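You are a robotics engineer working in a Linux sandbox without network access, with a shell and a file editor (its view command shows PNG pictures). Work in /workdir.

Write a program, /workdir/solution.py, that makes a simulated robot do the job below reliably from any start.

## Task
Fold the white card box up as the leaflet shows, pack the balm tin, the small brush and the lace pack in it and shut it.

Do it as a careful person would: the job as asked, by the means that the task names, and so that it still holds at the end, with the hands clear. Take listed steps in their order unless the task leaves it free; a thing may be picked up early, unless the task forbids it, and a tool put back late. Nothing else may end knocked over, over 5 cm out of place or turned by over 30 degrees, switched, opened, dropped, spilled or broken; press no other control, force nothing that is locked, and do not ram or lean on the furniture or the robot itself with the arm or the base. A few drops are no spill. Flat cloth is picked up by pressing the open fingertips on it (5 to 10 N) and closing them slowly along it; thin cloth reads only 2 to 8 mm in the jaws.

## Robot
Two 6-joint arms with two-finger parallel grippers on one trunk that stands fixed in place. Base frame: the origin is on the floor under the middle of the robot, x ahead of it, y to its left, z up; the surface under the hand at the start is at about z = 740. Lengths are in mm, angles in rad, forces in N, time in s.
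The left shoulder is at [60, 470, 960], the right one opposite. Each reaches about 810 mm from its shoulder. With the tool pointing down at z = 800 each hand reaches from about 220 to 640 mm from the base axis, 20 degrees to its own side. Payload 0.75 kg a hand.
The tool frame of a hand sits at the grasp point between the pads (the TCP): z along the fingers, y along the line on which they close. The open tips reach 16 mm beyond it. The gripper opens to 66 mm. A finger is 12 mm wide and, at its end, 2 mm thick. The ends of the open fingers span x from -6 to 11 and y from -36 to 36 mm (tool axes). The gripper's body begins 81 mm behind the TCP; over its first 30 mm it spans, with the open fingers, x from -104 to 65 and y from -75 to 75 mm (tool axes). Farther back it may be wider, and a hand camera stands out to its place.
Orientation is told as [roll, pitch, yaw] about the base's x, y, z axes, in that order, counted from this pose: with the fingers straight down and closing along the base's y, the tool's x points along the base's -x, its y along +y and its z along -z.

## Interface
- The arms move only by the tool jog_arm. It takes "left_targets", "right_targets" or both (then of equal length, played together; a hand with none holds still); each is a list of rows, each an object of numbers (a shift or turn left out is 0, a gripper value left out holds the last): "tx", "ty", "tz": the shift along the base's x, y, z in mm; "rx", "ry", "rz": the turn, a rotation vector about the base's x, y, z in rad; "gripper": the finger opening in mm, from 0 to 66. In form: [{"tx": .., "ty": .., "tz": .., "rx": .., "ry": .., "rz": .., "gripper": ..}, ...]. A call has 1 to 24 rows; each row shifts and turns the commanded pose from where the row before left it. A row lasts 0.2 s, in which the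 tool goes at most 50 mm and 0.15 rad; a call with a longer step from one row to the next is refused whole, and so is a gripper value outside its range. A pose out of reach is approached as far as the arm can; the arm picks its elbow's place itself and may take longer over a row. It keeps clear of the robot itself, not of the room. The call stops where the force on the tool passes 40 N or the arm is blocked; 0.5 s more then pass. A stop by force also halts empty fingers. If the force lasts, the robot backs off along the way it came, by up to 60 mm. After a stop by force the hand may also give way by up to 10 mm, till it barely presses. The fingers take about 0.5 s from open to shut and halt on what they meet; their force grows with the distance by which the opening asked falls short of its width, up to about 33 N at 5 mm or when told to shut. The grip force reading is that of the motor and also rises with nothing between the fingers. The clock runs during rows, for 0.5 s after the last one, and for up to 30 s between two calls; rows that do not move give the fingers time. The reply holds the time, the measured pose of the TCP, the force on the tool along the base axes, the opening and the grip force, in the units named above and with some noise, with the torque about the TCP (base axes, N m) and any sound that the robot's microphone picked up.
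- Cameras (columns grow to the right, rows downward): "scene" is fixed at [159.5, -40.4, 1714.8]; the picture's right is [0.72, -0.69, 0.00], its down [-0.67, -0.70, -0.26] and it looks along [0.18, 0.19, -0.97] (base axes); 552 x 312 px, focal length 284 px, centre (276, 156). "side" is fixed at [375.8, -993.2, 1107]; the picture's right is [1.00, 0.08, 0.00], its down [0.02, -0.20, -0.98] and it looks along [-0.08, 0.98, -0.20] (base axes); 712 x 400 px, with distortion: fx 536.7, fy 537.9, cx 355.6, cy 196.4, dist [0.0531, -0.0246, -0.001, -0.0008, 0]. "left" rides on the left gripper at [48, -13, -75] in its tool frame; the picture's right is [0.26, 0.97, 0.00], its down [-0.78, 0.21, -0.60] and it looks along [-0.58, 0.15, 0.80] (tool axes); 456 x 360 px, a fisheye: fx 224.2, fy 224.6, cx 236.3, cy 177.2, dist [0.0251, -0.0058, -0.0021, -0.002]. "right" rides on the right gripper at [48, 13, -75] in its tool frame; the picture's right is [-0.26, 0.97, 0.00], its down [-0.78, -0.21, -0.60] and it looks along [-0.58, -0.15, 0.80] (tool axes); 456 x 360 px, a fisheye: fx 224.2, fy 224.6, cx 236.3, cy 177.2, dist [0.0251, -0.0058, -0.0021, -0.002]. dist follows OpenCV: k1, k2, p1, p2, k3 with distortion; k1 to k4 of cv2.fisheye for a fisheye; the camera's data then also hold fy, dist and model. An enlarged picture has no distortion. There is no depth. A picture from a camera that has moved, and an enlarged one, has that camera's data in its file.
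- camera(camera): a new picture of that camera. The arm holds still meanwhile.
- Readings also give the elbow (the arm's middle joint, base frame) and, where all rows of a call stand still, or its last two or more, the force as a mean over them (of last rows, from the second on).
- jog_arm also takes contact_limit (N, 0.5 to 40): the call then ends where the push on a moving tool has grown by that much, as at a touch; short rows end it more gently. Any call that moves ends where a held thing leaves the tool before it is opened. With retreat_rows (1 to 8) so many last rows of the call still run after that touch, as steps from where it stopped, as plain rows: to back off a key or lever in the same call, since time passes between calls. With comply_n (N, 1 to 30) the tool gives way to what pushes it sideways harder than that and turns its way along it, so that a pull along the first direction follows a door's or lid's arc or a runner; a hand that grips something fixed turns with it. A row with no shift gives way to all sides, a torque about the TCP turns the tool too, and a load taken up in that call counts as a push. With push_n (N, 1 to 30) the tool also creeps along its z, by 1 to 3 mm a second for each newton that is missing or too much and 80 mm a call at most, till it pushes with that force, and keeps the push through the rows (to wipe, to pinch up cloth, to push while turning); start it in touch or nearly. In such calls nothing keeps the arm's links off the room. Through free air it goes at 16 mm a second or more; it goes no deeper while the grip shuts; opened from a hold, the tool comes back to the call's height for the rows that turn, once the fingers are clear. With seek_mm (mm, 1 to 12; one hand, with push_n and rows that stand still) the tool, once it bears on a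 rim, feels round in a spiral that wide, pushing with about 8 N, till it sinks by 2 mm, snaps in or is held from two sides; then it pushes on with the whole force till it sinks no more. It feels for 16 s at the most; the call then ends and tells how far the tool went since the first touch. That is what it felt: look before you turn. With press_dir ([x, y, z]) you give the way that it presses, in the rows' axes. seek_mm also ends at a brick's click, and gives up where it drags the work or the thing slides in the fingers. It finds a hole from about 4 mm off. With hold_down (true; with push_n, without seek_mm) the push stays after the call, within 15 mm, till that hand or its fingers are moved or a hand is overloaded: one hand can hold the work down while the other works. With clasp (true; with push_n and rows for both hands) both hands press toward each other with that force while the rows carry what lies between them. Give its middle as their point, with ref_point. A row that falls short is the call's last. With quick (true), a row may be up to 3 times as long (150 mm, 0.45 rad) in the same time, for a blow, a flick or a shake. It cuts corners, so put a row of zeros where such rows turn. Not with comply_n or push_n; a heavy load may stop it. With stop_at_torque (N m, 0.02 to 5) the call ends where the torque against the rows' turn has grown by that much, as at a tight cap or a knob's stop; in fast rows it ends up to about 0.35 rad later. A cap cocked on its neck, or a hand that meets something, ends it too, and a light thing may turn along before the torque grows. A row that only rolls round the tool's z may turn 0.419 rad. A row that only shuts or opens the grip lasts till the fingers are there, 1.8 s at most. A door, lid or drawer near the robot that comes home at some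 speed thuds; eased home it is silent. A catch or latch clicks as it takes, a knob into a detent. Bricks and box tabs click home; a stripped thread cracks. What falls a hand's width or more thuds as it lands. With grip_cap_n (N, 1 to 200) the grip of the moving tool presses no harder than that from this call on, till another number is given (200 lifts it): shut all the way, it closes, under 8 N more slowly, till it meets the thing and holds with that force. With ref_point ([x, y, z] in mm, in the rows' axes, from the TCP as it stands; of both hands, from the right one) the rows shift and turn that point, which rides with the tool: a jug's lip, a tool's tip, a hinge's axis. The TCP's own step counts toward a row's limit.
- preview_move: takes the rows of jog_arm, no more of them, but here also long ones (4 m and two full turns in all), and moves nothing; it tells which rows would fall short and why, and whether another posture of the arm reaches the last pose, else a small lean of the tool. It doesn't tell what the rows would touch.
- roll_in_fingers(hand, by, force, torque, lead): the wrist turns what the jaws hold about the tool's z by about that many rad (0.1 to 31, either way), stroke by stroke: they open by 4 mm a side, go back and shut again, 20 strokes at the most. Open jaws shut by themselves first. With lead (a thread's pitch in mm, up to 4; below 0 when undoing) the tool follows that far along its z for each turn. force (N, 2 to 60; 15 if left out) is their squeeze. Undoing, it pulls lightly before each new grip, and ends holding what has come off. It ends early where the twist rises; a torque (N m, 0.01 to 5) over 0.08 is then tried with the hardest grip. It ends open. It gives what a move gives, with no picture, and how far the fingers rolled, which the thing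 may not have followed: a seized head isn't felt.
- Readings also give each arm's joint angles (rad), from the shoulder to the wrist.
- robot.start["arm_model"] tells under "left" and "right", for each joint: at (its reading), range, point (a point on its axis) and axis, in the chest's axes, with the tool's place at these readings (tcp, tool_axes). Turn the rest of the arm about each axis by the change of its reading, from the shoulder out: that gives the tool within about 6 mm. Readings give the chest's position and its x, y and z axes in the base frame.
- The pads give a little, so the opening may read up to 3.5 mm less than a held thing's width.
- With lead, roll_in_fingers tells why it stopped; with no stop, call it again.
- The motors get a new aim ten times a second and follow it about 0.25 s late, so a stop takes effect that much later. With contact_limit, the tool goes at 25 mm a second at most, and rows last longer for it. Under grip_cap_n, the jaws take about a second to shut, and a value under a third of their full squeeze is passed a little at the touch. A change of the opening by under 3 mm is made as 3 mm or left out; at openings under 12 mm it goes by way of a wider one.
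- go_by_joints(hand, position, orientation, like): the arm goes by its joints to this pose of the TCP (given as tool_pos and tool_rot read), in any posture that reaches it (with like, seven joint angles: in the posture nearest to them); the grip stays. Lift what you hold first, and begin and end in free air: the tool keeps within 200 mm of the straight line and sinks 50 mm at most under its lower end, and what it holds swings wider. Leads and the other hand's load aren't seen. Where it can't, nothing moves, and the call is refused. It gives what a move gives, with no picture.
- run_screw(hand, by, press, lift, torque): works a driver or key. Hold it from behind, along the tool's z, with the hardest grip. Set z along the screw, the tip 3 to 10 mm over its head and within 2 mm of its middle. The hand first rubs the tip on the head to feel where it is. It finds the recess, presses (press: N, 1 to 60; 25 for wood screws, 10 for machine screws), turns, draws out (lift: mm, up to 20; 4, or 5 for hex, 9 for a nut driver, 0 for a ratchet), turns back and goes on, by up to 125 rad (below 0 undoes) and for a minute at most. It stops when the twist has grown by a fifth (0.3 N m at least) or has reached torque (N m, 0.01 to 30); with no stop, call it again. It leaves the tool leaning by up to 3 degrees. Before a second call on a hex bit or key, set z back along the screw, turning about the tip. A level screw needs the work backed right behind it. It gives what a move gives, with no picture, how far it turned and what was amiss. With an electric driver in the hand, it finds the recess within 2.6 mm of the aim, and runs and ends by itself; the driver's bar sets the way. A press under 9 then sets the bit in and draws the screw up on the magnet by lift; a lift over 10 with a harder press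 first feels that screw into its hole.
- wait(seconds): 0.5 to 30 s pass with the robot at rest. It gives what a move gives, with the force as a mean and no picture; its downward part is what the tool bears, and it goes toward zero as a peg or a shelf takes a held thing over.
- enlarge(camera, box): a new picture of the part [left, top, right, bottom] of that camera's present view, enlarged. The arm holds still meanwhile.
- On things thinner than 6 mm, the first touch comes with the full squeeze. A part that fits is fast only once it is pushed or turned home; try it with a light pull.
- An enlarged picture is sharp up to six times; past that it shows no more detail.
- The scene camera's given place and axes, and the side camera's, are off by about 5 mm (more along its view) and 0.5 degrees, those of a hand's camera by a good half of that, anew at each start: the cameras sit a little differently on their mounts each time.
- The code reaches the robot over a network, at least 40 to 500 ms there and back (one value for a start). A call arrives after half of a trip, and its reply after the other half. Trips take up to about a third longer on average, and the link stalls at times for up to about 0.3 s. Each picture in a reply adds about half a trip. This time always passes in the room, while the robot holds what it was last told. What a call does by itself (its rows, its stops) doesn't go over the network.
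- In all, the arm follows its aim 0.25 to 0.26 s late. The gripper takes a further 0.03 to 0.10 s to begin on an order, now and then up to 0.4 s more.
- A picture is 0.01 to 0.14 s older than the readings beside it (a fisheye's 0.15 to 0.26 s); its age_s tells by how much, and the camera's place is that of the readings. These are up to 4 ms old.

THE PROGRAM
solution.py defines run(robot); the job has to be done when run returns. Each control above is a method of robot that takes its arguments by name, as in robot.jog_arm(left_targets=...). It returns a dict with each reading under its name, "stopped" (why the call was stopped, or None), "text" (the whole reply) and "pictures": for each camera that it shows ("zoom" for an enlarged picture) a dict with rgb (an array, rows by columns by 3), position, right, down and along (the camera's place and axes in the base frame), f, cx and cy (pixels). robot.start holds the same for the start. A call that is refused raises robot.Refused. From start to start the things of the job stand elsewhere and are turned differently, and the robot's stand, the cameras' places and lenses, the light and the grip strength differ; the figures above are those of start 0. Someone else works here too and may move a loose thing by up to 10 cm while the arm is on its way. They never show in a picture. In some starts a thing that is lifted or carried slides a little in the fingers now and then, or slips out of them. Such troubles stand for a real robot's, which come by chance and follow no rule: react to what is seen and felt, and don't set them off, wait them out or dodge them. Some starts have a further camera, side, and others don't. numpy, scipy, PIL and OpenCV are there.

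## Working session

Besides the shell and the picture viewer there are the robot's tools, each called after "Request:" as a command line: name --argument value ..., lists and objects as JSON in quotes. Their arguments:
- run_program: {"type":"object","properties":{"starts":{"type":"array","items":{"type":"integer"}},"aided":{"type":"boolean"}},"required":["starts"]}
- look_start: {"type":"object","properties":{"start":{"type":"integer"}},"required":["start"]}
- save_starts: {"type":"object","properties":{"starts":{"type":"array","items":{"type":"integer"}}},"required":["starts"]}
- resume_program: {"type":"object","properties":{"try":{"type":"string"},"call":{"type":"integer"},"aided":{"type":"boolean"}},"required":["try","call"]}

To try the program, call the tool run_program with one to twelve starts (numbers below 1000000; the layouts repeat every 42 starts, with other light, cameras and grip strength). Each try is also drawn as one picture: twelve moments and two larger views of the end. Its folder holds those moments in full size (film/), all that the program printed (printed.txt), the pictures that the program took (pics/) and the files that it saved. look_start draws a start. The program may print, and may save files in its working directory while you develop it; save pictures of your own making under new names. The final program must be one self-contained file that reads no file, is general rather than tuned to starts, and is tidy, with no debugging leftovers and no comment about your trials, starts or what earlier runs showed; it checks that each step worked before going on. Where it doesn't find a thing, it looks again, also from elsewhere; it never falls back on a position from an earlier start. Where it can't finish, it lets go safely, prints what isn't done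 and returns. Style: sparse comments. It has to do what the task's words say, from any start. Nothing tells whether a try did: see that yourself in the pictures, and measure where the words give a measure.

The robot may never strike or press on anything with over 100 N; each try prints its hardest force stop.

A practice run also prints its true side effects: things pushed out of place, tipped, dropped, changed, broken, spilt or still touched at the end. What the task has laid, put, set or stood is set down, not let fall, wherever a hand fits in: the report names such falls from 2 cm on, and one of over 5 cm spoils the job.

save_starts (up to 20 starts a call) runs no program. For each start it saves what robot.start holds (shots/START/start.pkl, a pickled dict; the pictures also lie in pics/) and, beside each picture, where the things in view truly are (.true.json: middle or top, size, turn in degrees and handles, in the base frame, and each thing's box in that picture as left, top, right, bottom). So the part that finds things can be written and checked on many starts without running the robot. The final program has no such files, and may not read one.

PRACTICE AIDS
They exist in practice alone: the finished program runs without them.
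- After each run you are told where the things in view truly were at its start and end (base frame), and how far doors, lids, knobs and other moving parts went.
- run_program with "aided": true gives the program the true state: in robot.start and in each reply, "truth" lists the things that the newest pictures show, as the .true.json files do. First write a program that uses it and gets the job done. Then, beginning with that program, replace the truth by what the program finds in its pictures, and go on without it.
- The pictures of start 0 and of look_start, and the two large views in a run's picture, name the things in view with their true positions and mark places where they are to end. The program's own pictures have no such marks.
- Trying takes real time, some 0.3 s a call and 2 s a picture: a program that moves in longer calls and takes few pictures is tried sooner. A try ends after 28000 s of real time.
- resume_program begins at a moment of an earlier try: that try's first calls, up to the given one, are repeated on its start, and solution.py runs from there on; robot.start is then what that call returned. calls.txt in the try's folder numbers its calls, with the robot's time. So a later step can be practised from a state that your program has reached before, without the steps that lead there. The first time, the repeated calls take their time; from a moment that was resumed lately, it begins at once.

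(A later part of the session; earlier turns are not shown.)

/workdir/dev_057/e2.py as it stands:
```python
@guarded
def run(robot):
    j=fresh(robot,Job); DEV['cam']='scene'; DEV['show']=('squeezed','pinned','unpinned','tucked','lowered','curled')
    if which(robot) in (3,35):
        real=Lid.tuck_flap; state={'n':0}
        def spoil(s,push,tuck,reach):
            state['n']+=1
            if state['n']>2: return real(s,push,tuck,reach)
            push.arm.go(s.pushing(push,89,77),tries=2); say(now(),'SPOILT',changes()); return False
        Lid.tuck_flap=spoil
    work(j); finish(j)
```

```bash
cd /workdir; ls; ls dev; cat dev/f.sh; cat dev/p74_lid.py
```

```text
__pycache__
dev
dev_057
geo.py
pics
runs
shots
solution.py
start0
d1.py
d10.py
d11.py
d12.py
d13.py
d14.py
d15.py
d16.py
d17.py
d18.py
d19.py
d2.py
d20.py
d21.py
d22.py
d23.py
d24.py
d25.py
d26.py
d27.py
d28.py
d29.py
d3.py
d30.py
d31.py
d32.py
d4.py
d5.py
d6.py
d7.py
d8.py
d9.py
d_lay.py
e1.py
e2.py
e3.py
ed.py
f.sh
last.sh
lg.py
lib.py
mk.sh
mont.py
o.sh
old
ov.py
p10_core.py
p15_kin.py
p20_blank.py
p30_view.py
p35_track.py
p38_bench.py
p40_arm.py
p45_body.py
p60_cell.py
p64_things.py
p70_fold.py
p72_front.py
p74_lid.py
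p90_job.py
pl.py
show.py
t_dev.py
t_draw.py
tips.py
# f.sh run from to
grep -v -E "look [lrs] ok|held thing" /workdir/runs/$1/out.txt | sed -n "/${2:-.}/,/${3:-ZZZ}/p" | cut -c1-${4:-160}
AJAR = {"back": 25, "lid": 6, "flap": 62}
SHUT = {"back": (88, 1), "lid": (92, 3), "flap": (87, 2)}
SPRUNG_OPEN = {"back": (56, 10), "lid": (50, 12), "flap": (60, 10)}
PUSHER = 55
WALL_GRIP = ((139.8, 0, 21), 0, 0)
WALL_STOPS = (((144.5, 0, 21), 0, 22), ((144.5, 0, 26), 12, 22), ((144.5, 0, 33), 28, 21), ((144.5, 0, 41), 46, 16))


def on_lid(back, lid, along):
    """A point on the lid's outer face, in the back crease's frame."""
    return on_panel(49.1, back) + on_panel(along, back + lid) + on_panel(HALF, back + lid - 90)


def on_flap(back, lid, flap, along, out=HALF):
    return (on_panel(49.1, back) + on_panel(133, back + lid) + on_panel(along, back + lid + flap)
            + on_panel(out, back + lid + flap - 90))


class Lid:
    """Stands the back wall and the lid up, and shuts the lid."""
    CREASE = planar(0, 71.5, -90, 0)

    def __init__(self, cell):
        self.cell = cell

    def local(self, move, at, lean, opening=0.0):
        """At is the fingertip nearer to the box's front; lean is toward the front."""
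        return stance(self.CREASE, at, lean, move.pitch, move.flip, opening / 2)

    def hand(self, move, *step):
        return self.cell.box.pose @ self.local(move, *step)

    def moves(self, arm, steps, opening):
        moves = [Move(arm, [], opening, (pitch / 14) ** 2, pitch=pitch, flip=flip) for pitch, flip in grid((0, -14, 14), (0, 1))]
        for move in moves:
            move.poses = np.array([self.local(move, *step) for step in steps])
        return moves

    def standing(self, angles):
        lifts = self.moves(self.cell.left, ((on_flap(0, 0, 60, 18), -30), (on_flap(45, 0, 45, 18), 0), (on_flap(85, 0, 22, 18), 17)), 20)
        ways = together(lifts, pins(self.cell.right, (0, 25), (15, 0, -15), {**angles, "back": 85, "flap": 22}))
        for move in lifts:
            move.poses = np.r_[move.poses, [self.local(move, on_flap(21, 0, 130, 18), 61)]]
        return ways

    def shutting(self):
        pushes = ((on_lid(28, 13, 116), -50, PUSHER), (on_lid(87, 26, 56), -48, PUSHER), (on_lid(90, 90, 45), -28, PUSHER))
        tucks = self.moves(self.cell.right, (WALL_STOPS[-1], ((185, 0, 66), 46), ((125, 0, 80), 46), ((115, 0, 52), 30)), 15)
        ways = together(self.moves(self.cell.left, pushes, PUSHER), tucks)
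        for move in tucks:
            move.poses = np.r_[move.poses, [self.local(move, *WALL_GRIP)]]
        return ways

    def stand(self, rounds=4):
        box = self.cell.box
        for attempt in range(rounds):
            self.cell.ready_for([self.standing(box.angles)], [self.shutting()], 2)
            self.draw_up()
            self.cell.overlook()
            say(now(), "stood", *("%.0f" % box.angles[n] for n in AJAR), changes())
            if on_lid(box.angles["back"], box.angles["lid"], 133)[2] > 45 and (box.angles["flap"] > 48 or attempt > 1):
                return
        raise Stuck("the lid doesn't come up")

    def draw_up(self):
        """Takes the flap between the pads, and with it draws the lid and the back wall up; then curls the flap."""
        cell, box = self.cell, self.cell.box
        move, pin = cell.choose(self.standing(box.angles))
        arm = move.arm
        cell.park(arm)
        cell.pin(pin)
        cell.hover(arm, self.local(move, (-205, 0, 110 + 1.5 * box.angles["back"]), -10), 44)
        cell.holding(pin)
        first, lid, flap = (box.angles[name] for name in ("back", "lid", "flap"))
        slope = np.clip(first + lid + flap, 60, 105)

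        def holding(back, upright, along=18.0):
            return self.hand(move, on_flap(back, lid, upright - back - lid, along, 0), upright - 90)
        aside = frame(p=box.pose[:3, 1] * (slope - first - lid - flap) / 3)
        arm.go(aside @ holding(first, slope, 65), 44, 4)
        arm.go(aside @ holding(first, slope, 20), within=2.5, tries=3)
        arm.play([holding(first, slope)] * 2, [20, 6])
        arm.grip(0, 30)
        trace("under", arm)
        for steps in np.array_split(np.linspace((first, slope), (85, 107), 19)[1:], 6):
            arm.play([holding(*step) for step in steps])
            trace("lifted", arm)
        held = arm.width > 0.8
        arm.play([holding(*step) for step in np.linspace((80, 105), (32, 88), 9)])
        cell.unpin(pin)
        cell.park(pin.arm)
        trace("lowered", arm)
        for steps in np.array_split(np.linspace((32, 88), (21 - lid, 151), 13)[1:], 3):
            arm.play([holding(*step) for step in steps])
        trace("curled", arm)
        arm.play([holding(*step) for step in np.linspace((21 - lid, 151), (29, 96), 9)[1:]])
        arm.play([holding(29, 96)] * 2 + [holding(29, 96, 75)], [44] * 3)
        box.moved(8, 3)
        for name, spread in (("back", 4), ("lid", 8), ("flap", 9)):
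            box.expect(name, AJAR[name], spread if held else 15)

    def pushing(self, move, back, lid, along=45, opening=PUSHER):
        return self.hand(move, on_lid(back, lid, along), np.interp(back + lid, (110, 150, 180), (-50, -42, -28)), opening)

    def push_along(self, push, path):
        """Path rows are the back wall's and the lid's angle, the fingertip's place along the lid, and the opening."""
        legs = np.linspace(path[:-1], path[1:], 4, axis=1)[:, 1:]
        free = all(push.arm.play([self.pushing(push, *step) for step in leg], leg[:, 3], step=14) for leg in legs)
        return free and push.arm.go(self.pushing(push, *path[-1]), within=2, tries=2)

    def raise_lid(self, push, pin):
        """Pushes the lid up and over. The other hand grips the front wall, then leans away and only backs it."""
        cell, box, arm = self.cell, self.cell.box, pin.arm
        cell.park(push.arm)
        cell.hover(arm, self.local(pin, (150, 0, 130), 10), 50)
        back, lid, out = box.angles["back"], box.angles["lid"], box.pose[:3, 1]
        stops = [self.hand(pin, *stop) for stop in WALL_STOPS]
        if lid < 30:
            path = [(back, lid, 116), (62, 16, 100), (78, 20, 76), (86, 23, 58), (89, 38, 45), (89, 47, 45), (89, 55, 45)]
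            path = np.c_[np.maximum(path, (back, lid, 0)), [PUSHER] * len(path)]
            arm.go(raised(self.hand(pin, *WALL_GRIP), 42), 30, 2, 3)
            arm.go(self.hand(pin, *WALL_GRIP), within=2, tries=3)
            arm.grip(0, 30)
        else:
            path = np.array([(back, lid, 28, 22), (88, lid + 3, 16, 22), (89, max(lid + 5, 55), 45, PUSHER)])
            arm.go(frame(p=25 * (EZ - out)) @ stops[-1], WALL_STOPS[-1][2], 4, 2)
            arm.go(stops[-1])
        trace("pinned", arm)
        start = self.pushing(push, *path[0])
        push.arm.travel(frame(p=60 * out + 30 * EZ) @ start, path[0, 3], cell.headroom() + 20)
        push.arm.go(frame(p=22 * out) @ start, within=3)
        free = True
        if lid < 30:
            free, path = self.push_along(push, path[:4]), path[3:]
            trace("upright", push.arm)
            arm.play(stops, [stop[2] for stop in WALL_STOPS], step=10)
            arm.go(stops[-1], within=2, tries=3)
            trace("rolled", arm)
        free = free and self.push_along(push, path)
        trace("pushed", push.arm)
        arm.play([frame(p=-by * out + up * EZ) @ stops[-1] for by, up in ((8, 8), (52, 20), (52, 90))], [None, None, 0])
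        trace("unpinned", push.arm)
        return free

    def white_share(self, view, xs, ys):
        """How much of this grid, laid over the box's top, is card in a scene picture."""
        box = self.cell.box
        uv = view.pixel(apply(inv(box.camera(view.pose, None)[0]) @ box.pose, grid(xs, ys, [51.0])))
        return np.mean(sample(whiteness(view), uv[None]) > 0.5)

    def tuck_flap(self, push, tuck, reach):
        """Turns the flap under and leads it in behind the front wall; False if it then stands out over the wall."""
        def tucking(lid, angle):
            return self.hand(tuck, on_flap(89, lid, angle, np.interp(angle, (70, 105), (reach, 25))), 46)
        push.arm.go(self.pushing(push, 89, 64), within=2, tries=2)
        tuck.arm.go(tucking(64, 12), within=3)
        tuck.arm.play([tucking(64, angle) for angle in (35, 55, 75, 95, 112)], step=5)
        tuck.arm.go(tucking(64, 112), within=2, tries=2)
        trace("tucked", tuck.arm)
        for lid in (69, 74, 78):
            tuck.arm.play([tucking(min(lid, 77), 108)], step=5)
            push.arm.go(self.pushing(push, 89, lid), tries=2)
            trace("entered", tuck.arm)
        tuck.arm.play([self.hand(tuck, (131, 0, 57), 46)])
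        push.arm.go(self.pushing(push, 89, 84), tries=2)
        tuck.arm.play([raised(tuck.arm.pose @ frame(p=-back * EZ), up) for back, up in ((8, 3), (30, 8), (45, 35))], step=10)
        share = self.white_share(self.cell.scene(self.cell.box.pose[:3, 3], 420), np.arange(-60, 61, 4.0), [-88])
        say(now(), "left, beyond %.2f Fz %.0f" % (share, push.arm.force[2]), changes())
        return share < 0.5

    def shut(self):
        push, tuck = self.cell.choose(self.shutting())
        if self.raise_lid(push, tuck) and any(self.tuck_flap(push, tuck, reach) for reach in (28, 34)) and push.arm.force[2] < 16:
            self.seat(tuck)
        push.arm.play([push.arm.pose @ frame(p=-by * EZ) for by in (10, 70)], step=14)
        tuck.arm.nudge(60 * EZ)
        trace("off", tuck.arm)

    def seat(self, move):
        top = self.hand(move, (115, 0, 50), 30)
        move.arm.play([raised(top, 45)], [0])
        for up in (32, 20, 10, 3, 0, 0):
            if move.arm.force[2] < 11:
                move.arm.play([raised(top, up)], step=6)
        trace("seated", move.arm)

    def angle_seen(self):
        """How far the lid is down, as seen from above and from the side."""
        cell, box, place = self.cell, self.cell.box, self.cell.box.pose
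        cell.park(*cell.arms)
        above = cell.scene(place[:3, 3], 500)
        for far, guesses in ((18, (SPRUNG_OPEN, SHUT)), (40, (SPRUNG_OPEN, SHUT)), (40, (SPRUNG_OPEN,))):
            box.moved(far, far / 3, place)
            if box.decide(above, *guesses) and (
                    far > 18 if self.down() < 65 else self.white_share(above, np.arange(-74, 75, 4.0), np.arange(-52, 61, 4.0)) > 0.94):
                break
        else:
            cell.overlook()
            return min(self.down(), 60)
        if self.down() >= 65:
            views = [Move(arm, [stance(planar(0, -10, heading, 0), (0, 75, 115), lean)], 66, abs(lean) / 20)
                     for arm in cell.arms for heading, lean in grid((90, -90), (-20, 0, 20))]
            view, = cell.choose(alone(views))
            box.expect("lid", 86, 9)
            if not cell.hover(view.arm, view.poses[0]):
                return 70
        return self.down()

    def down(self):
        return self.cell.box.angles["back"] + self.cell.box.angles["lid"] - 90

    def close(self, rounds=4):
        cell, down = self.cell, 0
        for _ in range(rounds):
            cell.ready_for([self.shutting()], enough=3)
            if down < 65:
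                self.shut()
            else:
                _, move = cell.choose(self.shutting())
                cell.park(move.arm.other)
                move.arm.travel(self.hand(move, (115, 0, 125), 30), 0, cell.headroom())
                self.seat(move)
                move.arm.nudge(60 * EZ)
            down = self.angle_seen()
            say(now(), "lid seen %.0f ?%.1f" % (down, cell.box.doubt("lid")), changes())
            if down > 83:
                cell.park(*cell.arms)
                share = self.white_share(cell.scene(cell.box.pose[:3, 3], 420), np.arange(-70, 71, 4.0), (-86, -94))
                say(now(), "front strip %.2f" % share)
                if share > 0.8:
                    raise Stuck("the front wall has come open")
                return
        raise Stuck("the lid doesn't stay shut")
```

```bash
cd /workdir; cat dev/p40_arm.py; cat dev/p60_cell.py
```

```text
def stance(K, at, lean=0.0, pitch=0.0, flip=False, side=0.0):
    """Fingertip frame, closing along K's x and leaning toward it; the point side mm along the jaws is put at at."""
    R = turn(EY, lean) @ turn(EX, pitch) @ turn(EZ, -90) @ DOWN
    return K @ frame(R @ turn(EZ, 180 * flip), vec(*at) - side * R[:, 1])


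class Arm:
    """One arm. Its poses are frames midway between the fingertips, with the joints' offsets taken out."""

    def __init__(self, robot, hand, offsets):
        self.robot, self.hand, self.offsets, self.clicks = robot, hand, offsets, 0
        self.note(robot.start)
        self.lens = self.mount = self.other = None

    def note(self, reply):
        def get(key):
            return np.array(reply[f"{self.hand}_{key}"], float)
        self.read = frame(Rotation.from_euler("xyz", get("tool_rot")).as_matrix() @ DOWN, get("tool_pos"))
        self.joints = get("joint angles")[[0, 1, 3, 4, 5, 6]]
        self.force, self.torque = get("ft_force"), get("wrist_torque")
        self.width, self.squeeze = float(get("width")), float(get("grasp_force"))
        self.clicks += reply["text"].partition("heard")[2].split("\n")[0].count("click")

    def true(self, read):
        return chain(self.hand, self.joints + self.offsets)[0] @ inv(chain(self.hand, self.joints)[0]) @ read

    @property
    def pose(self):
        return self.true(self.read) @ TIP

    def solve(self, T):
        return joints_for(self.hand, T @ inv(TIP))

    def raw(self, T, near):
        """What the readings tell when the fingertips are at T, and the joints' true angles there."""
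        q = nearest_wrist(self.solve(T), near)
        return chain(self.hand, q - self.offsets)[0] @ inv(chain(self.hand, q)[0]) @ T @ inv(TIP), q

    def picture(self):
        """A picture lags behind the readings, so the arm comes to rest first."""
        self.note(self.robot.wait(seconds=0.5))
        return View(self.robot.camera(camera=self.hand)["pictures"][self.hand])

    def send(self, rows, **options):
        for i in range(0, len(rows), 24):
            reply = self.robot.jog_arm(**{self.hand + "_targets": rows[i:i + 24]}, **options)
            self.note(reply)
            self.other.note(reply)
            if reply["stopped"]:
                return False
        return True

    def play(self, poses, grips=None, start=None, step=38.0, swing=7.0, **options):
        """Through these poses in one go, counted from start (else from where the hand is)."""
        A, rows = self.pose if start is None else start, []
        P, q = self.raw(A, self.joints)
        for i, B in enumerate(poses):
            far, angle = gap(A, B)
            count = int(max(far / step, angle / swing)) + 1
            for k in range(count):
                Q, q = self.raw(between(A, B, (k + 1) / count), q)
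                move = np.r_[Q[:3, 3] - P[:3, 3], log_rot(Q[:3, :3] @ P[:3, :3].T)]
                parts = int(max(np.linalg.norm(move[:3]) / 49, np.linalg.norm(move[3:]) / 0.148)) + 1
                row = dict(zip(("tx", "ty", "tz", "rx", "ry", "rz"), map(float, move / parts)))
                if grips is not None and grips[i] is not None:
                    row["gripper"] = float(np.clip(grips[i], 0, 66))
                rows, P = rows + [row] * parts, Q
            A = B
        return self.send(rows, **options)

    def go(self, T, grip=None, within=1.5, tries=4, **options):
        """To a pose in free air, correcting till it is there."""
        T, stops = self.tipped(T, 594), 0
        for _ in range(tries):
            stops += not self.play([T], [grip], **options)
            if stops > 1:
                return False
            far, angle = gap(self.pose, T)
            if far < within and angle < within / 2:
                break
        return gap(self.pose, T)[0] < max(8, within)

    def loaded(self):
        return self.width > 8 and self.squeeze > 5

    def nudge(self, by, grip=None, **options):
        return self.play([frame(p=by) @ self.pose], [grip], **options)

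    def grip(self, width, cap=200):
        return self.send([{"gripper": float(width)}], grip_cap_n=cap)

    def tipped(self, T, span=562.0):
        """T, leant toward the shoulder about its fingertips as far as the reach asks for."""
        axis = unit(np.cross(T[:3, 3] - SHOULDER[self.hand], EZ))
        for angle in range(0, 50, 2):
            leant = about(turn(axis, angle), T[:3, 3]) @ T
            if np.linalg.norm(apply(leant, -216 * EZ) - SHOULDER[self.hand]) < span:
                break
        return leant

    def strain(self, poses):
        """How awkward runs of poses are for the joints: 0 if easy, over 10 if they can't be done."""
        poses = np.asarray(poses)
        q = self.solve(poses)
        q[..., 3::2] = np.unwrap(q[..., 3::2], axis=-2)
        room = np.minimum(q - JOINT_LOW, JOINT_HIGH - q).min((-1, -2))
        wrist = poses[..., :3, 3] - 216 * poses[..., :3, 2]
        span = np.linalg.norm(wrist - SHOULDER[self.hand], axis=-1).max(-1)
        trunk = np.linalg.norm((abs(wrist) - TRUNK).clip(0), axis=-1).min(-1)
        worst = np.max([(0.35 - room) / 0.3, (0.45 - q[..., 4].min(-1)) / 0.4, (span - 555) / 45, (84 - trunk) / 14], 0)
        return 10 * worst.clip(0) ** 2 + 50 * (worst - 1).clip(0)

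    def travel(self, T, grip=None, height=TABLE + 130, within=4.0):
        """Up, across by the joints' way, and down to T."""
        first, top = (self.tipped(raised(P, max(0, height - P[2, 3])), 590) for P in (self.pose, T))
        poses = [first]
        start, end = nearest_wrist(self.solve(poses[0]), self.joints), self.solve(top)
        count = int(abs(end - start).max() / 0.35) + 1
        for k in range(1, count):
            R = chain(self.hand, start + (end - start) * k / count)[0][:3, :3]
            poses.append(frame(R, between(poses[0], top, k / count)[:3, 3]))
        self.play(poses + [top], [None] + [grip] * len(poses))
        if gap(self.pose, top)[0] > 30 and not self.go(top, grip, 15):
            raise Stuck(f"the {self.hand} arm is held up on its way")
        return self.go(T, grip, within)

    def press(self, force, most=50.0, over=None):
        """Down in small steps till the reading has that force; with a frame given, the tips are kept over it."""
        while self.force[2] < force and most > 0:
            step = float(np.clip((force + 1 - self.force[2]) / (4 if self.force[2] < 7 else 6), 0.7, 4.0))
            most -= step
            x, y = (0, 0) if over is None else ((over - self.pose)[:2, 3] / 2).clip(-1.5, 1.5)
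            if not self.send([{"tx": float(x), "ty": float(y), "tz": -step}]):
                return False
        if self.force[2] > force + 7:
            self.send([{"tz": float(self.force[2] - force - 3) / 6}])
        return most > 0

    def slide(self, T, force):
        """Along the table to T, keeping up the press."""
        for _ in range(int(gap(self.pose, T)[0] / 25 + gap(self.pose, T)[1] / 8) + 4):
            far, angle = gap(self.pose, T)
            if far < 3 and angle < 1.5:
                break
            B = between(self.pose, T, 1 / max(1, far / 25, angle / 8))
            B[2, 3] = self.pose[2, 3] + np.clip((self.force[2] - force) / 4, -2, 3)
            if not self.play([B], step=9, swing=3):
                return False
        return True


BOX = np.eye(4)


class Move:
    """One way to do a step: frames that a hand passes through, with its opening and a price on top."""

    def __init__(self, arm, poses, opening, price=0.0, **how):
        self.arm, self.poses, self.opening, self.price = arm, np.array(poses), opening, price
        self.__dict__.update(how)

    def points(self, least=0.0):
        hand = gripper(self.opening)
        return np.vstack([apply(T, hand[-hand[:, 2] >= least]) for T in self.poses])

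    def underside(self):
        P = self.points()
        P = P[np.argsort(P[:, 2])]
        return P[np.unique(np.round(P[:, 0] / 16) + 1000 * np.round(P[:, 1] / 16), return_index=True)[1]]


def spread_over(places, points):
    return points @ places[:, :3, :3].swapaxes(1, 2) + places[:, None, :3, 3]


def nearness(tree, points, room):
    return (max(0, room - tree.query(points, distance_upper_bound=room)[0].min()) / (room / 4)) ** 2


def keep_off(moves, points, room=8.0, least=60.0):
    """Adds a price to each move for bringing the hand, from so far above its tips on, near to these points."""
    tree = cKDTree(points)
    for move in moves:
        move.price += nearness(tree, move.points(least), room)
    return moves


def alone(moves):
    return [(0, move) for move in moves]


def together(first, second):
    trees, points = [cKDTree(move.points()) for move in first], [move.points() for move in second]
    return [(nearness(tree, P, 32), a, b) for a, tree in zip(first, trees) for b, P in zip(second, points)]


def pins(arm, xs, ys, angles):
    """Ways to hold the box down with two fingertips; of the given rows, earlier ones hold better."""
    moves = [Move(arm, [stance(BOX, (x, y, HALF), 0, pitch * HANDED[arm.hand], flip)], 60, pitch / 40 + abs(y - ys[0]) / 40)
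             for x, y, pitch, flip in grid(xs, ys, (12, 22, 32), (0, 1))]
    card = card_points(angles)
    return sorted(keep_off(moves, card[card[:, 2] > 10], 8, 0), key=lambda move: move.price)[:36]


class Cell:
    """The two arms and what they know of the bench."""

    def __init__(self, robot):
        self.robot, self.box, self.bench, self.things, self.loose = robot, Tracker(), None, {}, list(THINGS)
        self.left, self.right = self.arms = [Arm(robot, hand, self.box.x[PART[hand]]) for hand in SHOULDER]
        self.left.other, self.right.other = self.right, self.left

    def park(self, *arms):
        for arm in arms:
            T = frame(DOWN, (270, -470 * HANDED[arm.hand], TABLE + 360))
            if gap(arm.pose, T)[0] > 40:
                arm.travel(T, None, self.headroom() + 40, 30)

    def scene(self, middle=None, across=None):
        """A scene picture; with a point given, an enlarged one of so many mm round it."""
        if middle is None:
            return View(self.robot.camera(camera="scene")["pictures"]["scene"])
        whole = View(self.robot.start["pictures"]["scene"])
        half = min(across / np.linalg.norm(whole.pose[:3, 3] - middle) * whole.focal[0], whole.h) / 2 * vec(whole.w / whole.h, 1)
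        corner = (whole.project(middle) - half).clip(0, vec(whole.w, whole.h) - 2 * half)
        return View(self.robot.enlarge(camera="scene", box=[int(v) for v in (*corner, *corner + 2 * half)])["pictures"]["zoom"])

    def picture(self, arm):
        view = arm.picture()
        arm.lens = inv(arm.read) @ view.pose if arm.lens is None else arm.lens
        arm.mount = find_mount(view, arm.lens, arm.width) if arm.mount is None else arm.mount
        return view

    def overlook(self):
        """Finds the box from above, with both arms out of the way."""
        self.park(*self.arms)
        for far, angle, loose, share in ((6, 2, 0, 0.6), (25, 10, 6, 0.6), (70, 25, 12, 0.6), (25, 10, 0, 0.5)):
            self.box.moved(far, angle)
            self.box.shaken([name for name in HINGES if name != "top"], loose)
            if self.box.update(self.scene(apply(self.box.pose, (0, 55, 0)), 500 + 2 * far), None, share):
                return
        raise Stuck("the box can't be made out")

    def look(self, arm):
        view = arm.picture()
        if self.box.update(view, arm):
            return True
        self.box.moved(20, 8)
        return self.box.update(view, arm)

    def hover(self, arm, T, grip=66):
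        """Goes to a frame given on the box, and looks at the box from there."""
        for _ in range(4):
            far, angle = gap(arm.pose, self.box.pose @ T)
            if far > 100 or angle > 60:
                arm.travel(self.box.pose @ T, grip, self.headroom(), 8)
            else:
                arm.go(self.box.pose @ T, grip, 6, 2)
            if not self.look(arm):
                self.overlook()
            elif gap(arm.pose, self.box.pose @ T)[0] < 25:
                return True
        arm.travel(self.box.pose @ T, grip, self.headroom())
        return False

    def inspect(self, arm, hinge, views):
        """Looks from one of these frames after the other, till the hinge's angle is known."""
        for T in views:
            if self.bump(Move(arm, [T], 66), self.box.pose[None])[0] < 20:
                self.hover(arm, T)
                if self.box.doubt(hinge) < 3.5:
                    return
        self.overlook()

    def headroom(self):
        return TABLE + max(110, card_points(self.box.angles)[:, 2].max() + 40)

    def calibrate(self, arm):
        """Looks at the blank from several postures, which shows the offsets of the arm's joints."""
        if arm is self.left:
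            views = ((0, 70, 180, 0, 0, 0), (30, -10, 120, 35, 25, 0), (-20, 130, 130, -30, -20, 15), (0, 120, 130, 110, 0, -20),
                     (0, 0, 120, 170, -20, 0))
        else:
            views = ((0, -190, 170, 180, 0, 15), (-40, -170, 130, 140, 20, 15), (40, -170, 130, 215, -15, 15))
        for x, y, z, heading, lean, pitch in views:
            at = apply(self.box.pose, (x, y, z))[:2] - SHOULDER[arm.hand][:2]
            at = SHOULDER[arm.hand][:2] + at * min(1, 640 / np.linalg.norm(at))
            arm.travel(arm.tipped(stance(planar(*at, heading), z * EZ, lean, pitch)), 66, within=15)
            view = self.picture(arm)
            if arm.mount is not None:
                self.box.update(view, arm)
        if arm.mount is None:
            arm.mount = arm.lens

    def survey(self):
        for arm in self.arms:
            self.picture(arm)
        self.park(*self.arms)
        whole = self.scene()
        for y in (250, 150, 350):
            self.box.moved(70, 22, planar(420, y, 0))
            if self.box.update(whole, None):
                break
        self.overlook()
        self.calibrate(self.left)
        self.overlook()
        self.chart(self.scene())

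    def chart(self, whole):
        """Finds the loose things and the bare table."""
        patch = Patch(whole, self.box.camera(whole.pose, None)[0], (100, -560), (900, 840), 3.0)
        card = card_polygons(self.box.pose, self.box.angles)
        movable = patch.mask(card, 7)
        patch.on_table(patch.mask(card, 40) & ~movable)
        for name in THINGS:
            hidden = patch.known & movable
            patch.known &= ~hidden
            self.things[name] = patch.find(name, vec(450, 0), 380)[0]
            movable |= patch.mask([patch.solid(name, self.things[name])], 12)
        self.bench = Bench(patch, movable)

    def bump(self, move, places, loose=True):
        """How near a move, with its frames set on each of these places, comes to obstacles and to the table's edge."""
        P = spread_over(places, move.underside())
        high = self.bench.at(self.bench.height if loose else self.bench.fixed[1], P)
        depth = np.where(high > 10, high + TABLE + 10 - P[..., 2], 0).max(1).clip(0)
        beyond = np.where(P[..., 2] < TABLE + 12, self.bench.front + 16 - P[..., 0], 0).max(1).clip(0)
        return (depth / 4.5) ** 2 + (beyond / 5) ** 2

    def cost(self, move, places, loose=True):
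        return move.price + move.arm.strain(places[:, None] @ move.poses) + self.bump(move, places, loose)

    def rank(self, ways, places):
        """The cost of each way (a price, and a move for one hand or for each) at each place."""
        costs = {move: self.cost(move, places) for move in {move for way in ways for move in way[1:]}}
        return np.array([price + sum(costs[move] for move in moves) for price, *moves in ways])

    def choose(self, ways):
        return ways[self.rank(ways, self.box.pose[None]).argmin()][1:]

    def place_for(self, steps, later=(), angles=None, start=None):
        """The best place for the box: the steps (each a list of ways) have to go well there, the later ones should."""
        start, bench = self.box.pose if start is None else start, self.bench
        angles = self.box.angles if angles is None else angles
        yaws = np.arange(-45, 46, 9.0) if max(angles.get("sideL", 0), angles.get("sideR", 0)) > 60 else [yaw_of(start)]
        spots = np.r_[[(*start[:2, 3], yaw_of(start))], grid(np.arange(275, 600, 15.0), np.arange(-60, 420, 15.0), yaws)]
        outline = card_points(angles, 14)
        outline = outline[outline[:, 2] < 70][::5]
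        places, halfway = (np.array([planar(*p, TABLE + HALF) for p in s]) for s in (spots, (spots + spots[0]) / 2))
        room, passing = (bench.at(bench.room, spread_over(T, outline)).min(1) for T in (places, halfway))
        total = ((20 - room).clip(0) / 6) ** 2 + ((min(8, room[0]) - passing).clip(0) / 4) ** 2
        total += ((bench.front + 70 - spots[:, 0]).clip(0) / 5) ** 2 + 1.5 + np.linalg.norm(spots[:, :2] - spots[0, :2], axis=1) / 200
        total[0] = ((3 - room[0]).clip(0) / 4) ** 2
        for weight, most, group in ((1.0, np.inf, steps), (0.3, 8.0, later)):
            for ways in group:
                keep = total <= np.partition(total, min(len(total) - 1, 60))[:61].max() + 10
                places, total = places[keep], total[keep]
                total += weight * self.rank(ways, places).min(0).clip(0, most)
        DEV["total"] = total.min()
        return places[total.argmin()]

    def ready_for(self, steps, later=(), enough=0.0):
        """Shifts the box to where these steps go well, unless they cost no more than enough where it is."""
        room = self.bench.at(self.bench.room, apply(self.box.pose, card_points(self.box.angles, 14))).min()
        if room > 3 and sum(self.rank(ways, self.box.pose[None]).min() for ways in steps) < enough:
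            return False
        goal = self.place_for(steps, later)
        far, angle = gap(goal, self.box.pose)
        if far > 12 or angle > 5:
            say(now(), "shift", fmt(self.box.pose), fmt(goal), round(DEV["total"], 1))
            before = self.box.pose
            self.shift(goal)
            for name in set(self.things) - set(self.loose):
                self.things[name] = self.box.pose @ inv(before) @ self.things[name]
        return far > 12 or angle > 5

    def pin(self, move):
        """Holds the box down with two fingertips."""
        self.hover(move.arm, raised(move.poses[0], 70), move.opening)
        move.arm.go(raised(self.box.pose @ move.poses[0], 8), within=4, tries=2)
        move.arm.press(20)

    def holding(self, move):
        """Whether the hand still stands on the box; if so, its press is made good."""
        return gap(move.arm.pose, self.box.pose @ move.poses[0])[0] < 20 and move.arm.press(18, 12)

    def unpin(self, move):
        if move.arm.pose[2, 3] > TABLE + 50:
            return
        move.arm.play([move.arm.pose @ frame(p=-25 * EZ), raised(move.arm.pose @ frame(p=-60 * EZ), 25)])

    def holds(self):
        """Ways to take hold of the box: by a standing side wall, or else with two fingertips on its floor."""
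        moves = []
        for name, s in (("sideL", -1), ("sideR", 1)):
            for flip, pitch, y in grid((0, 1), (-30, -15, 0, 15, 30), (-15, 15)):
                T = stance(BOX, (s * 91.5, y, 24), 0, pitch, flip)
                if self.box.angles[name] > 60:
                    moves.append(Move(self.left, [T], 34, abs(pitch) / 30, wall=name))
                    moves.append(Move(self.right, [T], 34, abs(pitch) / 30, wall=name))
        if not moves:
            moves = [Move(self.left, [stance(planar(0, 0, heading, HALF), 0 * EZ, 0, pitch)], 66, abs(pitch) / 30, wall=None)
                     for heading, pitch in grid(np.arange(0, 360, 45), (-20, 0, 20))]
        return keep_off(moves, card_points(self.box.angles))

    def draw_by_wall(self, move, goal):
        arm, box, T = move.arm, self.box, move.poses[0]
        overhang = np.sign(T[0, 3]) * 49 * np.cos(np.radians(box.angles[move.wall]))
        arm.go(box.pose @ frame(p=(overhang, 0, 34)) @ T, within=3, tries=2)
        arm.go(box.pose @ T, within=3)
        arm.grip(0, 25)
        if arm.width > 0.8:
            lift, first = arm.pose[2, 3] + 2 - (goal @ T)[2, 3], box.pose
            arm.play([raised(between(first, goal, k / 8) @ T, lift) for k in range(1, 9)], step=16, swing=4)
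            arm.go(raised(goal @ T, lift), within=4, tries=2)
        box.moved(8, 3, arm.pose @ inv(T))
        box.shaken([move.wall], 3 if arm.width > 0.8 else 15)
        arm.grip(move.opening)

    def shift(self, goal, far=10.0, angle=4.0):
        for _ in range(3):
            off = gap(self.box.pose, goal)
            if off[0] < far and off[1] < angle:
                return
            moves = self.holds()
            for share in (1, 0.7, 0.4):
                stop = between(self.box.pose, goal, share)
                costs = [self.cost(move, np.array([self.box.pose, stop])).sum() for move in moves]
                if min(costs) < 9:
                    break
            move = moves[int(np.argmin(costs))]
            arm, T = move.arm, move.poses[0]
            self.park(arm.other)
            self.hover(arm, raised(T, 75), move.opening)
            if move.wall:
                self.draw_by_wall(move, stop)
            else:
                arm.go(raised(self.box.pose @ T, 8), within=4, tries=2)
                arm.press(16)
                arm.slide(stop @ T, 15)
                self.box.moved(15, 6, arm.pose @ inv(T))
            arm.nudge(75 * EZ)
            if not self.look(arm):
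                self.overlook()
            far, angle = far + 3, angle + 1
```

```bash
cd /workdir; sh dev/f.sh 060_start5 "MARK packed" | head -60; grep -n "held thing" runs/060_start5/out.txt | tail -20; cat dev/lg.py; cat dev/t_dev.py; cat dev/e2.py; cat dev/e3.py
```

```text
MARK packed 1652
#1662 pinned [ -0.2 -67.5  19.7] w8.4 g31 Fz3 | lid=13 bearR=87 | 314 -30 741 -9 0
#1671 upright [-0.5 74.  81.9] w54.7 g0 Fz1 | back=85 lid=28 bearR=89 | 314 -30 741 -9 0
#1676 rolled [ -0.5 -68.6  44.5] w18.7 g14 Fz-12 | top=77 inner=102 back=90 lid=18 | 314 -30 781 -7 18
#1683 unpinned [-16.2  41.5  58.7] w55.0 g0 Fz1 | bearR=91 | 306 -77 891 -9 43
#1690 look s BAD 10/300 err 48 381 -9 lid 50/16?12 fearR 81/90?1 fearL 80/90?1
#1690 look s BAD 12/278 err 48 381 -9 back 88/46?1 lid 92/16?3 flap 87/65?2 fearR 81/90?1 fearL 80/90?1
#1690 look s BAD 62/270 err 48 381 -9 lid 50/16?12 fearR 81/90?1 fearL 80/90?1
#1690 look s BAD 26/250 err 48 381 -9 back 88/46?1 lid 92/16?3 flap 87/65?2 fearR 81/90?1 fearL 80/90?1
#1690 look s BAD 62/270 err 48 381 -9 lid 50/16?12 fearR 81/90?1 fearL 80/90?1
#1691 look s BAD 3/296 err 48 381 -9 lid 50/16?12 fearR 81/90?1 fearL 80/90?1
#1692 look s BAD 9/299 err 48 381 -9 lid 50/16?13
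#1693 look s BAD 34/308 err 49 381 -9
#1694 look s BAD 4/300 err 49 381 -9
#1694 STUCK the box can't be made out
#1699 TEXT ['heard: thud']
END front=90 top=76 inner=103 back=46 lid=12 flap=64 sideR=89 fearR=90 bearR=90 wingR=89 sideL=89 fearL=90 bearL=88 wingL=94 | 269 -425 743 0 0 [-11.   16.   12
7:#494 STOP 1 (left hand): the held thing left th
17:#808 STOP 1 (left hand): the held thing left th
55:#1386 STOP 1 (right hand): the held thing left t
56:#1392 STOP 1 (right hand): the held thing left t
# lg run hand i0 i1: readings per call
exec(open('lib.py').read())
L=pickle.load(open(glob.glob('/workdir/runs/'+sys.argv[1])[0]+'/log.pkl','rb')); h=sys.argv[2]
for i in range(int(sys.argv[3]),int(sys.argv[4])+1):
    n,r=L[i]; k=r['kw']
    if h+'_tool_pos' not in r: print(i,n,k.get('camera','')); continue
    rows=k.get(h+'_targets'); 
    if rows is None and n=='jog_arm': continue
    a=FakeArm(h); a.note(r); z=a.read[:3,2]
    d=np.sum([[x.get(c,0) for c in ('tx','ty','tz')] for x in rows or [{}]],0)
    print(i,len(rows or []),d.round(0),'g',[x['gripper'] for x in rows or [] if 'gripper' in x][-1:],'->',(a.pose[:3,3]-(0,0,740)).round(0),'tilt %.0f'%np.degrees(np.arccos(-z[2])),'w%.1f g%.0f'%(a.width,a.squeeze),a.force.round(0),(r['stopped'] or '')[26:60])
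import pickle, builtins, atexit, os, glob, traceback
np.set_printoptions(precision=1, suppress=True, linewidth=200)
LOG=[]; TRUE={'ang':{n:0.0 for n in HINGES},'things':{},'pose':np.eye(4),'tb':(0,0,0,0,0)}; DEV={'base':0}
_f=open('out.txt','w')
def say(*a): builtins.print(*a,file=_f,flush=True)
def save(): pickle.dump(LOG,open('log.pkl','wb'))
atexit.register(save)
SHORT={'white card box '+k:v for k,v in {'back wall':'back','lid':'lid','lid flap':'flap','front wall':'front','wall top':'top','inner wall':'inner','left side':'sideL','right side':'sideR','left front ear':'fearL','right front ear':'fearR','left back ear':'bearL','right back ear':'bearR','left lid wing':'wingL','right lid wing':'wingR'}.items()}
def now(): return f'#{len(LOG)-1}'
class Spy:
    def __init__(s,robot):
        s.r=robot; s.start=robot.start; s.Refused=robot.Refused; DEV.update(spy=s); s.take('start',{},robot.start)
    def take(s,name,k,rep):
        for t in rep.get('truth') or []:
            TRUE['things'][t['name']]=t
            if t['name'] in SHORT: TRUE['ang'][SHORT[t['name']]]=t['now']
            if t['name']=='white card box': TRUE['pose']=frame(turn(EZ,t['yaw']),[*t['centre'][:2],741.5]); TRUE['tb']=(*t['centre'],t['yaw'],t['tilt'])
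        LOG.append((name,dict({x:y for x,y in rep.items() if x!='text'},kw=k,pictures=rep.get('pictures',{}),true=dict(pose=TRUE.get('pose'),ang=dict(TRUE['ang']),tb=TRUE.get('tb')))))
        if rep.get('text') and 'heard' in rep['text']: say(now(),'TEXT',[l[:80] for l in rep['text'].split('\n') if 'heard' in l])
        if rep.get('stopped'): say(now(),'STOP',rep['stopped'][15:52])
        return rep
    def __getattr__(s,name): return lambda **k: s.take(name,k,getattr(s.r,name)(**k))
def which(robot):
    for f in glob.glob('/workdir/shots/*/start.pkl'):
        st=pickle.load(open(f,'rb'))
        if np.allclose(st['left_tool_pos'],robot.start['left_tool_pos'],atol=0.6) and np.allclose(st['right_tool_pos'],robot.start['right_tool_pos'],atol=0.6): return int(f.split('/')[-2])
def watch(P,half=55):
    c='side' if 'side' in DEV['spy'].start['pictures'] and DEV.get('cam')!='scene' else 'scene'
    v=View(DEV['spy'].start['pictures'][c]); u=v.project(np.array(P)); a=v.w/v.h; half*=0.6 if c=='scene' else 1
    x=np.clip(u[0]-half*a,0,v.w-2*half*a); y=np.clip(u[1]-half,0,v.h-2*half)
    return DEV['spy'].enlarge(camera=c,box=[int(t) for t in (x,y,x+2*half*a,y+2*half)])
def changes():
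    A=TRUE['ang']; last=DEV.setdefault('last',{}); ch={k:v for k,v in A.items() if abs(v-last.get(k,0))>1.5}; last.update(ch)
    return ' '.join(f'{k}={v:.0f}' for k,v in ch.items())+' | '+' '.join('%.0f'%x for x in TRUE['tb'])
def trace(tag,arm,K=None):
    pic=tag.split()[0] in DEV.get('show',())
    if not pic and tag.split()[0] not in DEV.get('tell',()): return
    if pic: watch(arm.pose[:3,3],DEV.get('half',55))
    T=inv(DEV['job'].box.pose if K is None else K)@arm.pose
    say(now(),tag,T[:3,3],'w%.1f g%.0f Fz%.0f'%(arm.width,arm.squeeze,arm.force[2]),'| '+changes() if pic else '')
_update=Tracker.update
def _logged(s,view,arm,*a,**k):
    before=s.x.copy(),s.cov.copy(); loose=[n for n in HINGES if s.doubt(n)>6]; ok=_update(s,view,arm,*a,**k); E=inv(TRUE['pose'])@s.pose
    LOG[-1][1]['fit']=(before,s.x.copy(),None if arm is None else (arm.hand,arm.joints,arm.lens,arm.mount))
    T=TRUE['ang']; aided=bool(TRUE['things'])
    bad=[f"{n} {s.angles[n]:.0f}/{T[n]:.0f}?{s.doubt(n):.0f}" for n in HINGES if aided and abs(s.angles[n]-T[n])>max(7,2.5*s.doubt(n))]
    if not ok or DEV.get('looks') or (bad and bad!=DEV.get('bad')): say(now(),'look',arm.hand[0] if arm else 's','ok' if ok else 'BAD',f'{s.matched.sum()}/{s.visible.sum()}','err %.0f %.0f %.0f'%(*E[:2,3],yaw_of(E)) if aided else '',*bad)
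    DEV['bad']=bad
    return ok
Tracker.update=_logged
def _state(s): return {k:v for k,v in s.__dict__.items() if k!='robot'}
class _P(pickle.Pickler):
    def persistent_id(s,o): return o.__name__ if isinstance(o,type) and globals().get(o.__name__) is o and o.__module__==Cell.__module__ else None
    def reducer_override(s,o):
        if type(o).__module__==Cell.__module__ and not isinstance(o,type) and hasattr(o,'__dict__') and not callable(o): return (object.__new__,(type(o),),_state(o))
        return NotImplemented
def mark(tag):
    n=DEV['base']+len(LOG)-1; say('MARK',tag,n)
    with open(f'mark_{tag}.pkl','wb') as f: _P(f).dump(dict(job=DEV['job'],call=n,true=TRUE,start=DEV['spy'].start))
def fresh(robot,cls):
    DEV['job']=job=cls(Spy(robot)); return job
def resume(robot,path):
    class U(pickle.Unpickler):
        def persistent_load(s,n): return globals()[n]
    d=U(open(glob.glob('/workdir/runs/'+path)[0],'rb')).load(); job=DEV['job']=d['job']; DEV['base']=d['call']; TRUE.update(d['true'])
    job.robot=Spy(robot); job.robot.start=d['start']
    for a in job.arms: a.__dict__.setdefault("clicks",0); a.robot=job.robot; a.offsets=job.box.x[PART[a.hand]]
    job.__dict__.setdefault('cleared',dict(job.things))
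    return job
def finish(j):
    j.robot.wait(seconds=5); watch(j.box.pose[:3,3],90); DEV.pop('last',None)
    if TRUE['things']: say('END',changes(),*[apply(inv(TRUE['pose']),TRUE['things'][n]['centre']) for n in THINGS if n in TRUE['things']])
def trace_thing(name,pose,fit,arm):
    t=TRUE['things'].get(name)
    if fit<0.55 or DEV.get('spots'): say(now(),'spot',name[:5],arm.hand[0] if arm else 's','q%.2f'%fit,'%.0f %.0f %.0f'%(*pose[:2,3],yaw_of(pose)),'err %.0f %.0f %.0f'%(*(pose[:2,3]-t['centre'][:2]),(yaw_of(pose)-t['yaw']+90)%180-90) if t else '')
def note_round(p,attempt):
    t=TRUE['ang'][p.name]; u=DEV.pop('used',None)
    DEV.setdefault('rounds',[now()]).append('%.0f'%p.angle+('/%.0f'%t if TRUE['things'] and abs(t-p.angle)>2.5 else '')+('%s'%(u,) if u else '').replace(' ',''))
    DEV.setdefault('from',p.cell.box.pose)
def end_rounds(p): say(p.name,*DEV.pop('rounds'),now(),'f%d p%.1f'%(p.move.flip,p.move.pitch),fmt(DEV.pop('from')),fmt(p.cell.box.pose))
def fmt(T): return '(%.0f %.0f %.0f)'%(*T[:2,3],yaw_of(T))
def guarded(f):
    def run(robot):
        try: f(robot)
        except BaseException: say(traceback.format_exc()[-900:])
        save()
    return run
@guarded
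def run(robot):
    j=fresh(robot,Job); DEV['cam']='scene'; DEV['show']=('squeezed','pinned','upright','rolled','unpinned','tucked','curled')
    work(j); finish(j)
@guarded
def run(robot):
    j=fresh(robot,Job)
    for runn,i in (('057_start11',1443),('057_start5',1281),('057_start10',1325),('057_start13',1290)):
        L=pickle.load(open('/workdir/runs/'+runn+'/log.pkl','rb')); r=L[i][1]
        j.park(j.left); j.park(j.right)
        for a in (j.right,j.left):
            T=frame(Rotation.from_euler("xyz",r[a.hand+'_tool_rot']).as_matrix()@DOWN,r[a.hand+'_tool_pos'])@TIP
            a.travel(raised(T,60),r[a.hand+'_width'],TABLE+160,1.5); say(runn,a.hand,T[:3,3],a.pose[:3,3],T[:3,2].round(2).tolist(),T[:3,0].round(2).tolist())
        for name,st in (('down',{'tz':-3.0}),('diag',{'tz':-3.0,'tx':-1.0,'ty':1.0}),('x',{'tx':-3.0}),('y',{'ty':3.0})):
            r=robot.preview_move(left_targets=[{'tz':-60.0}]+[st]*22,right_targets=[{'tz':-60.0}]+[{}]*22)
            t=r['text'].replace('\n',' | '); say('  ',name,t[:40],t[t.find('('):][:200])
```

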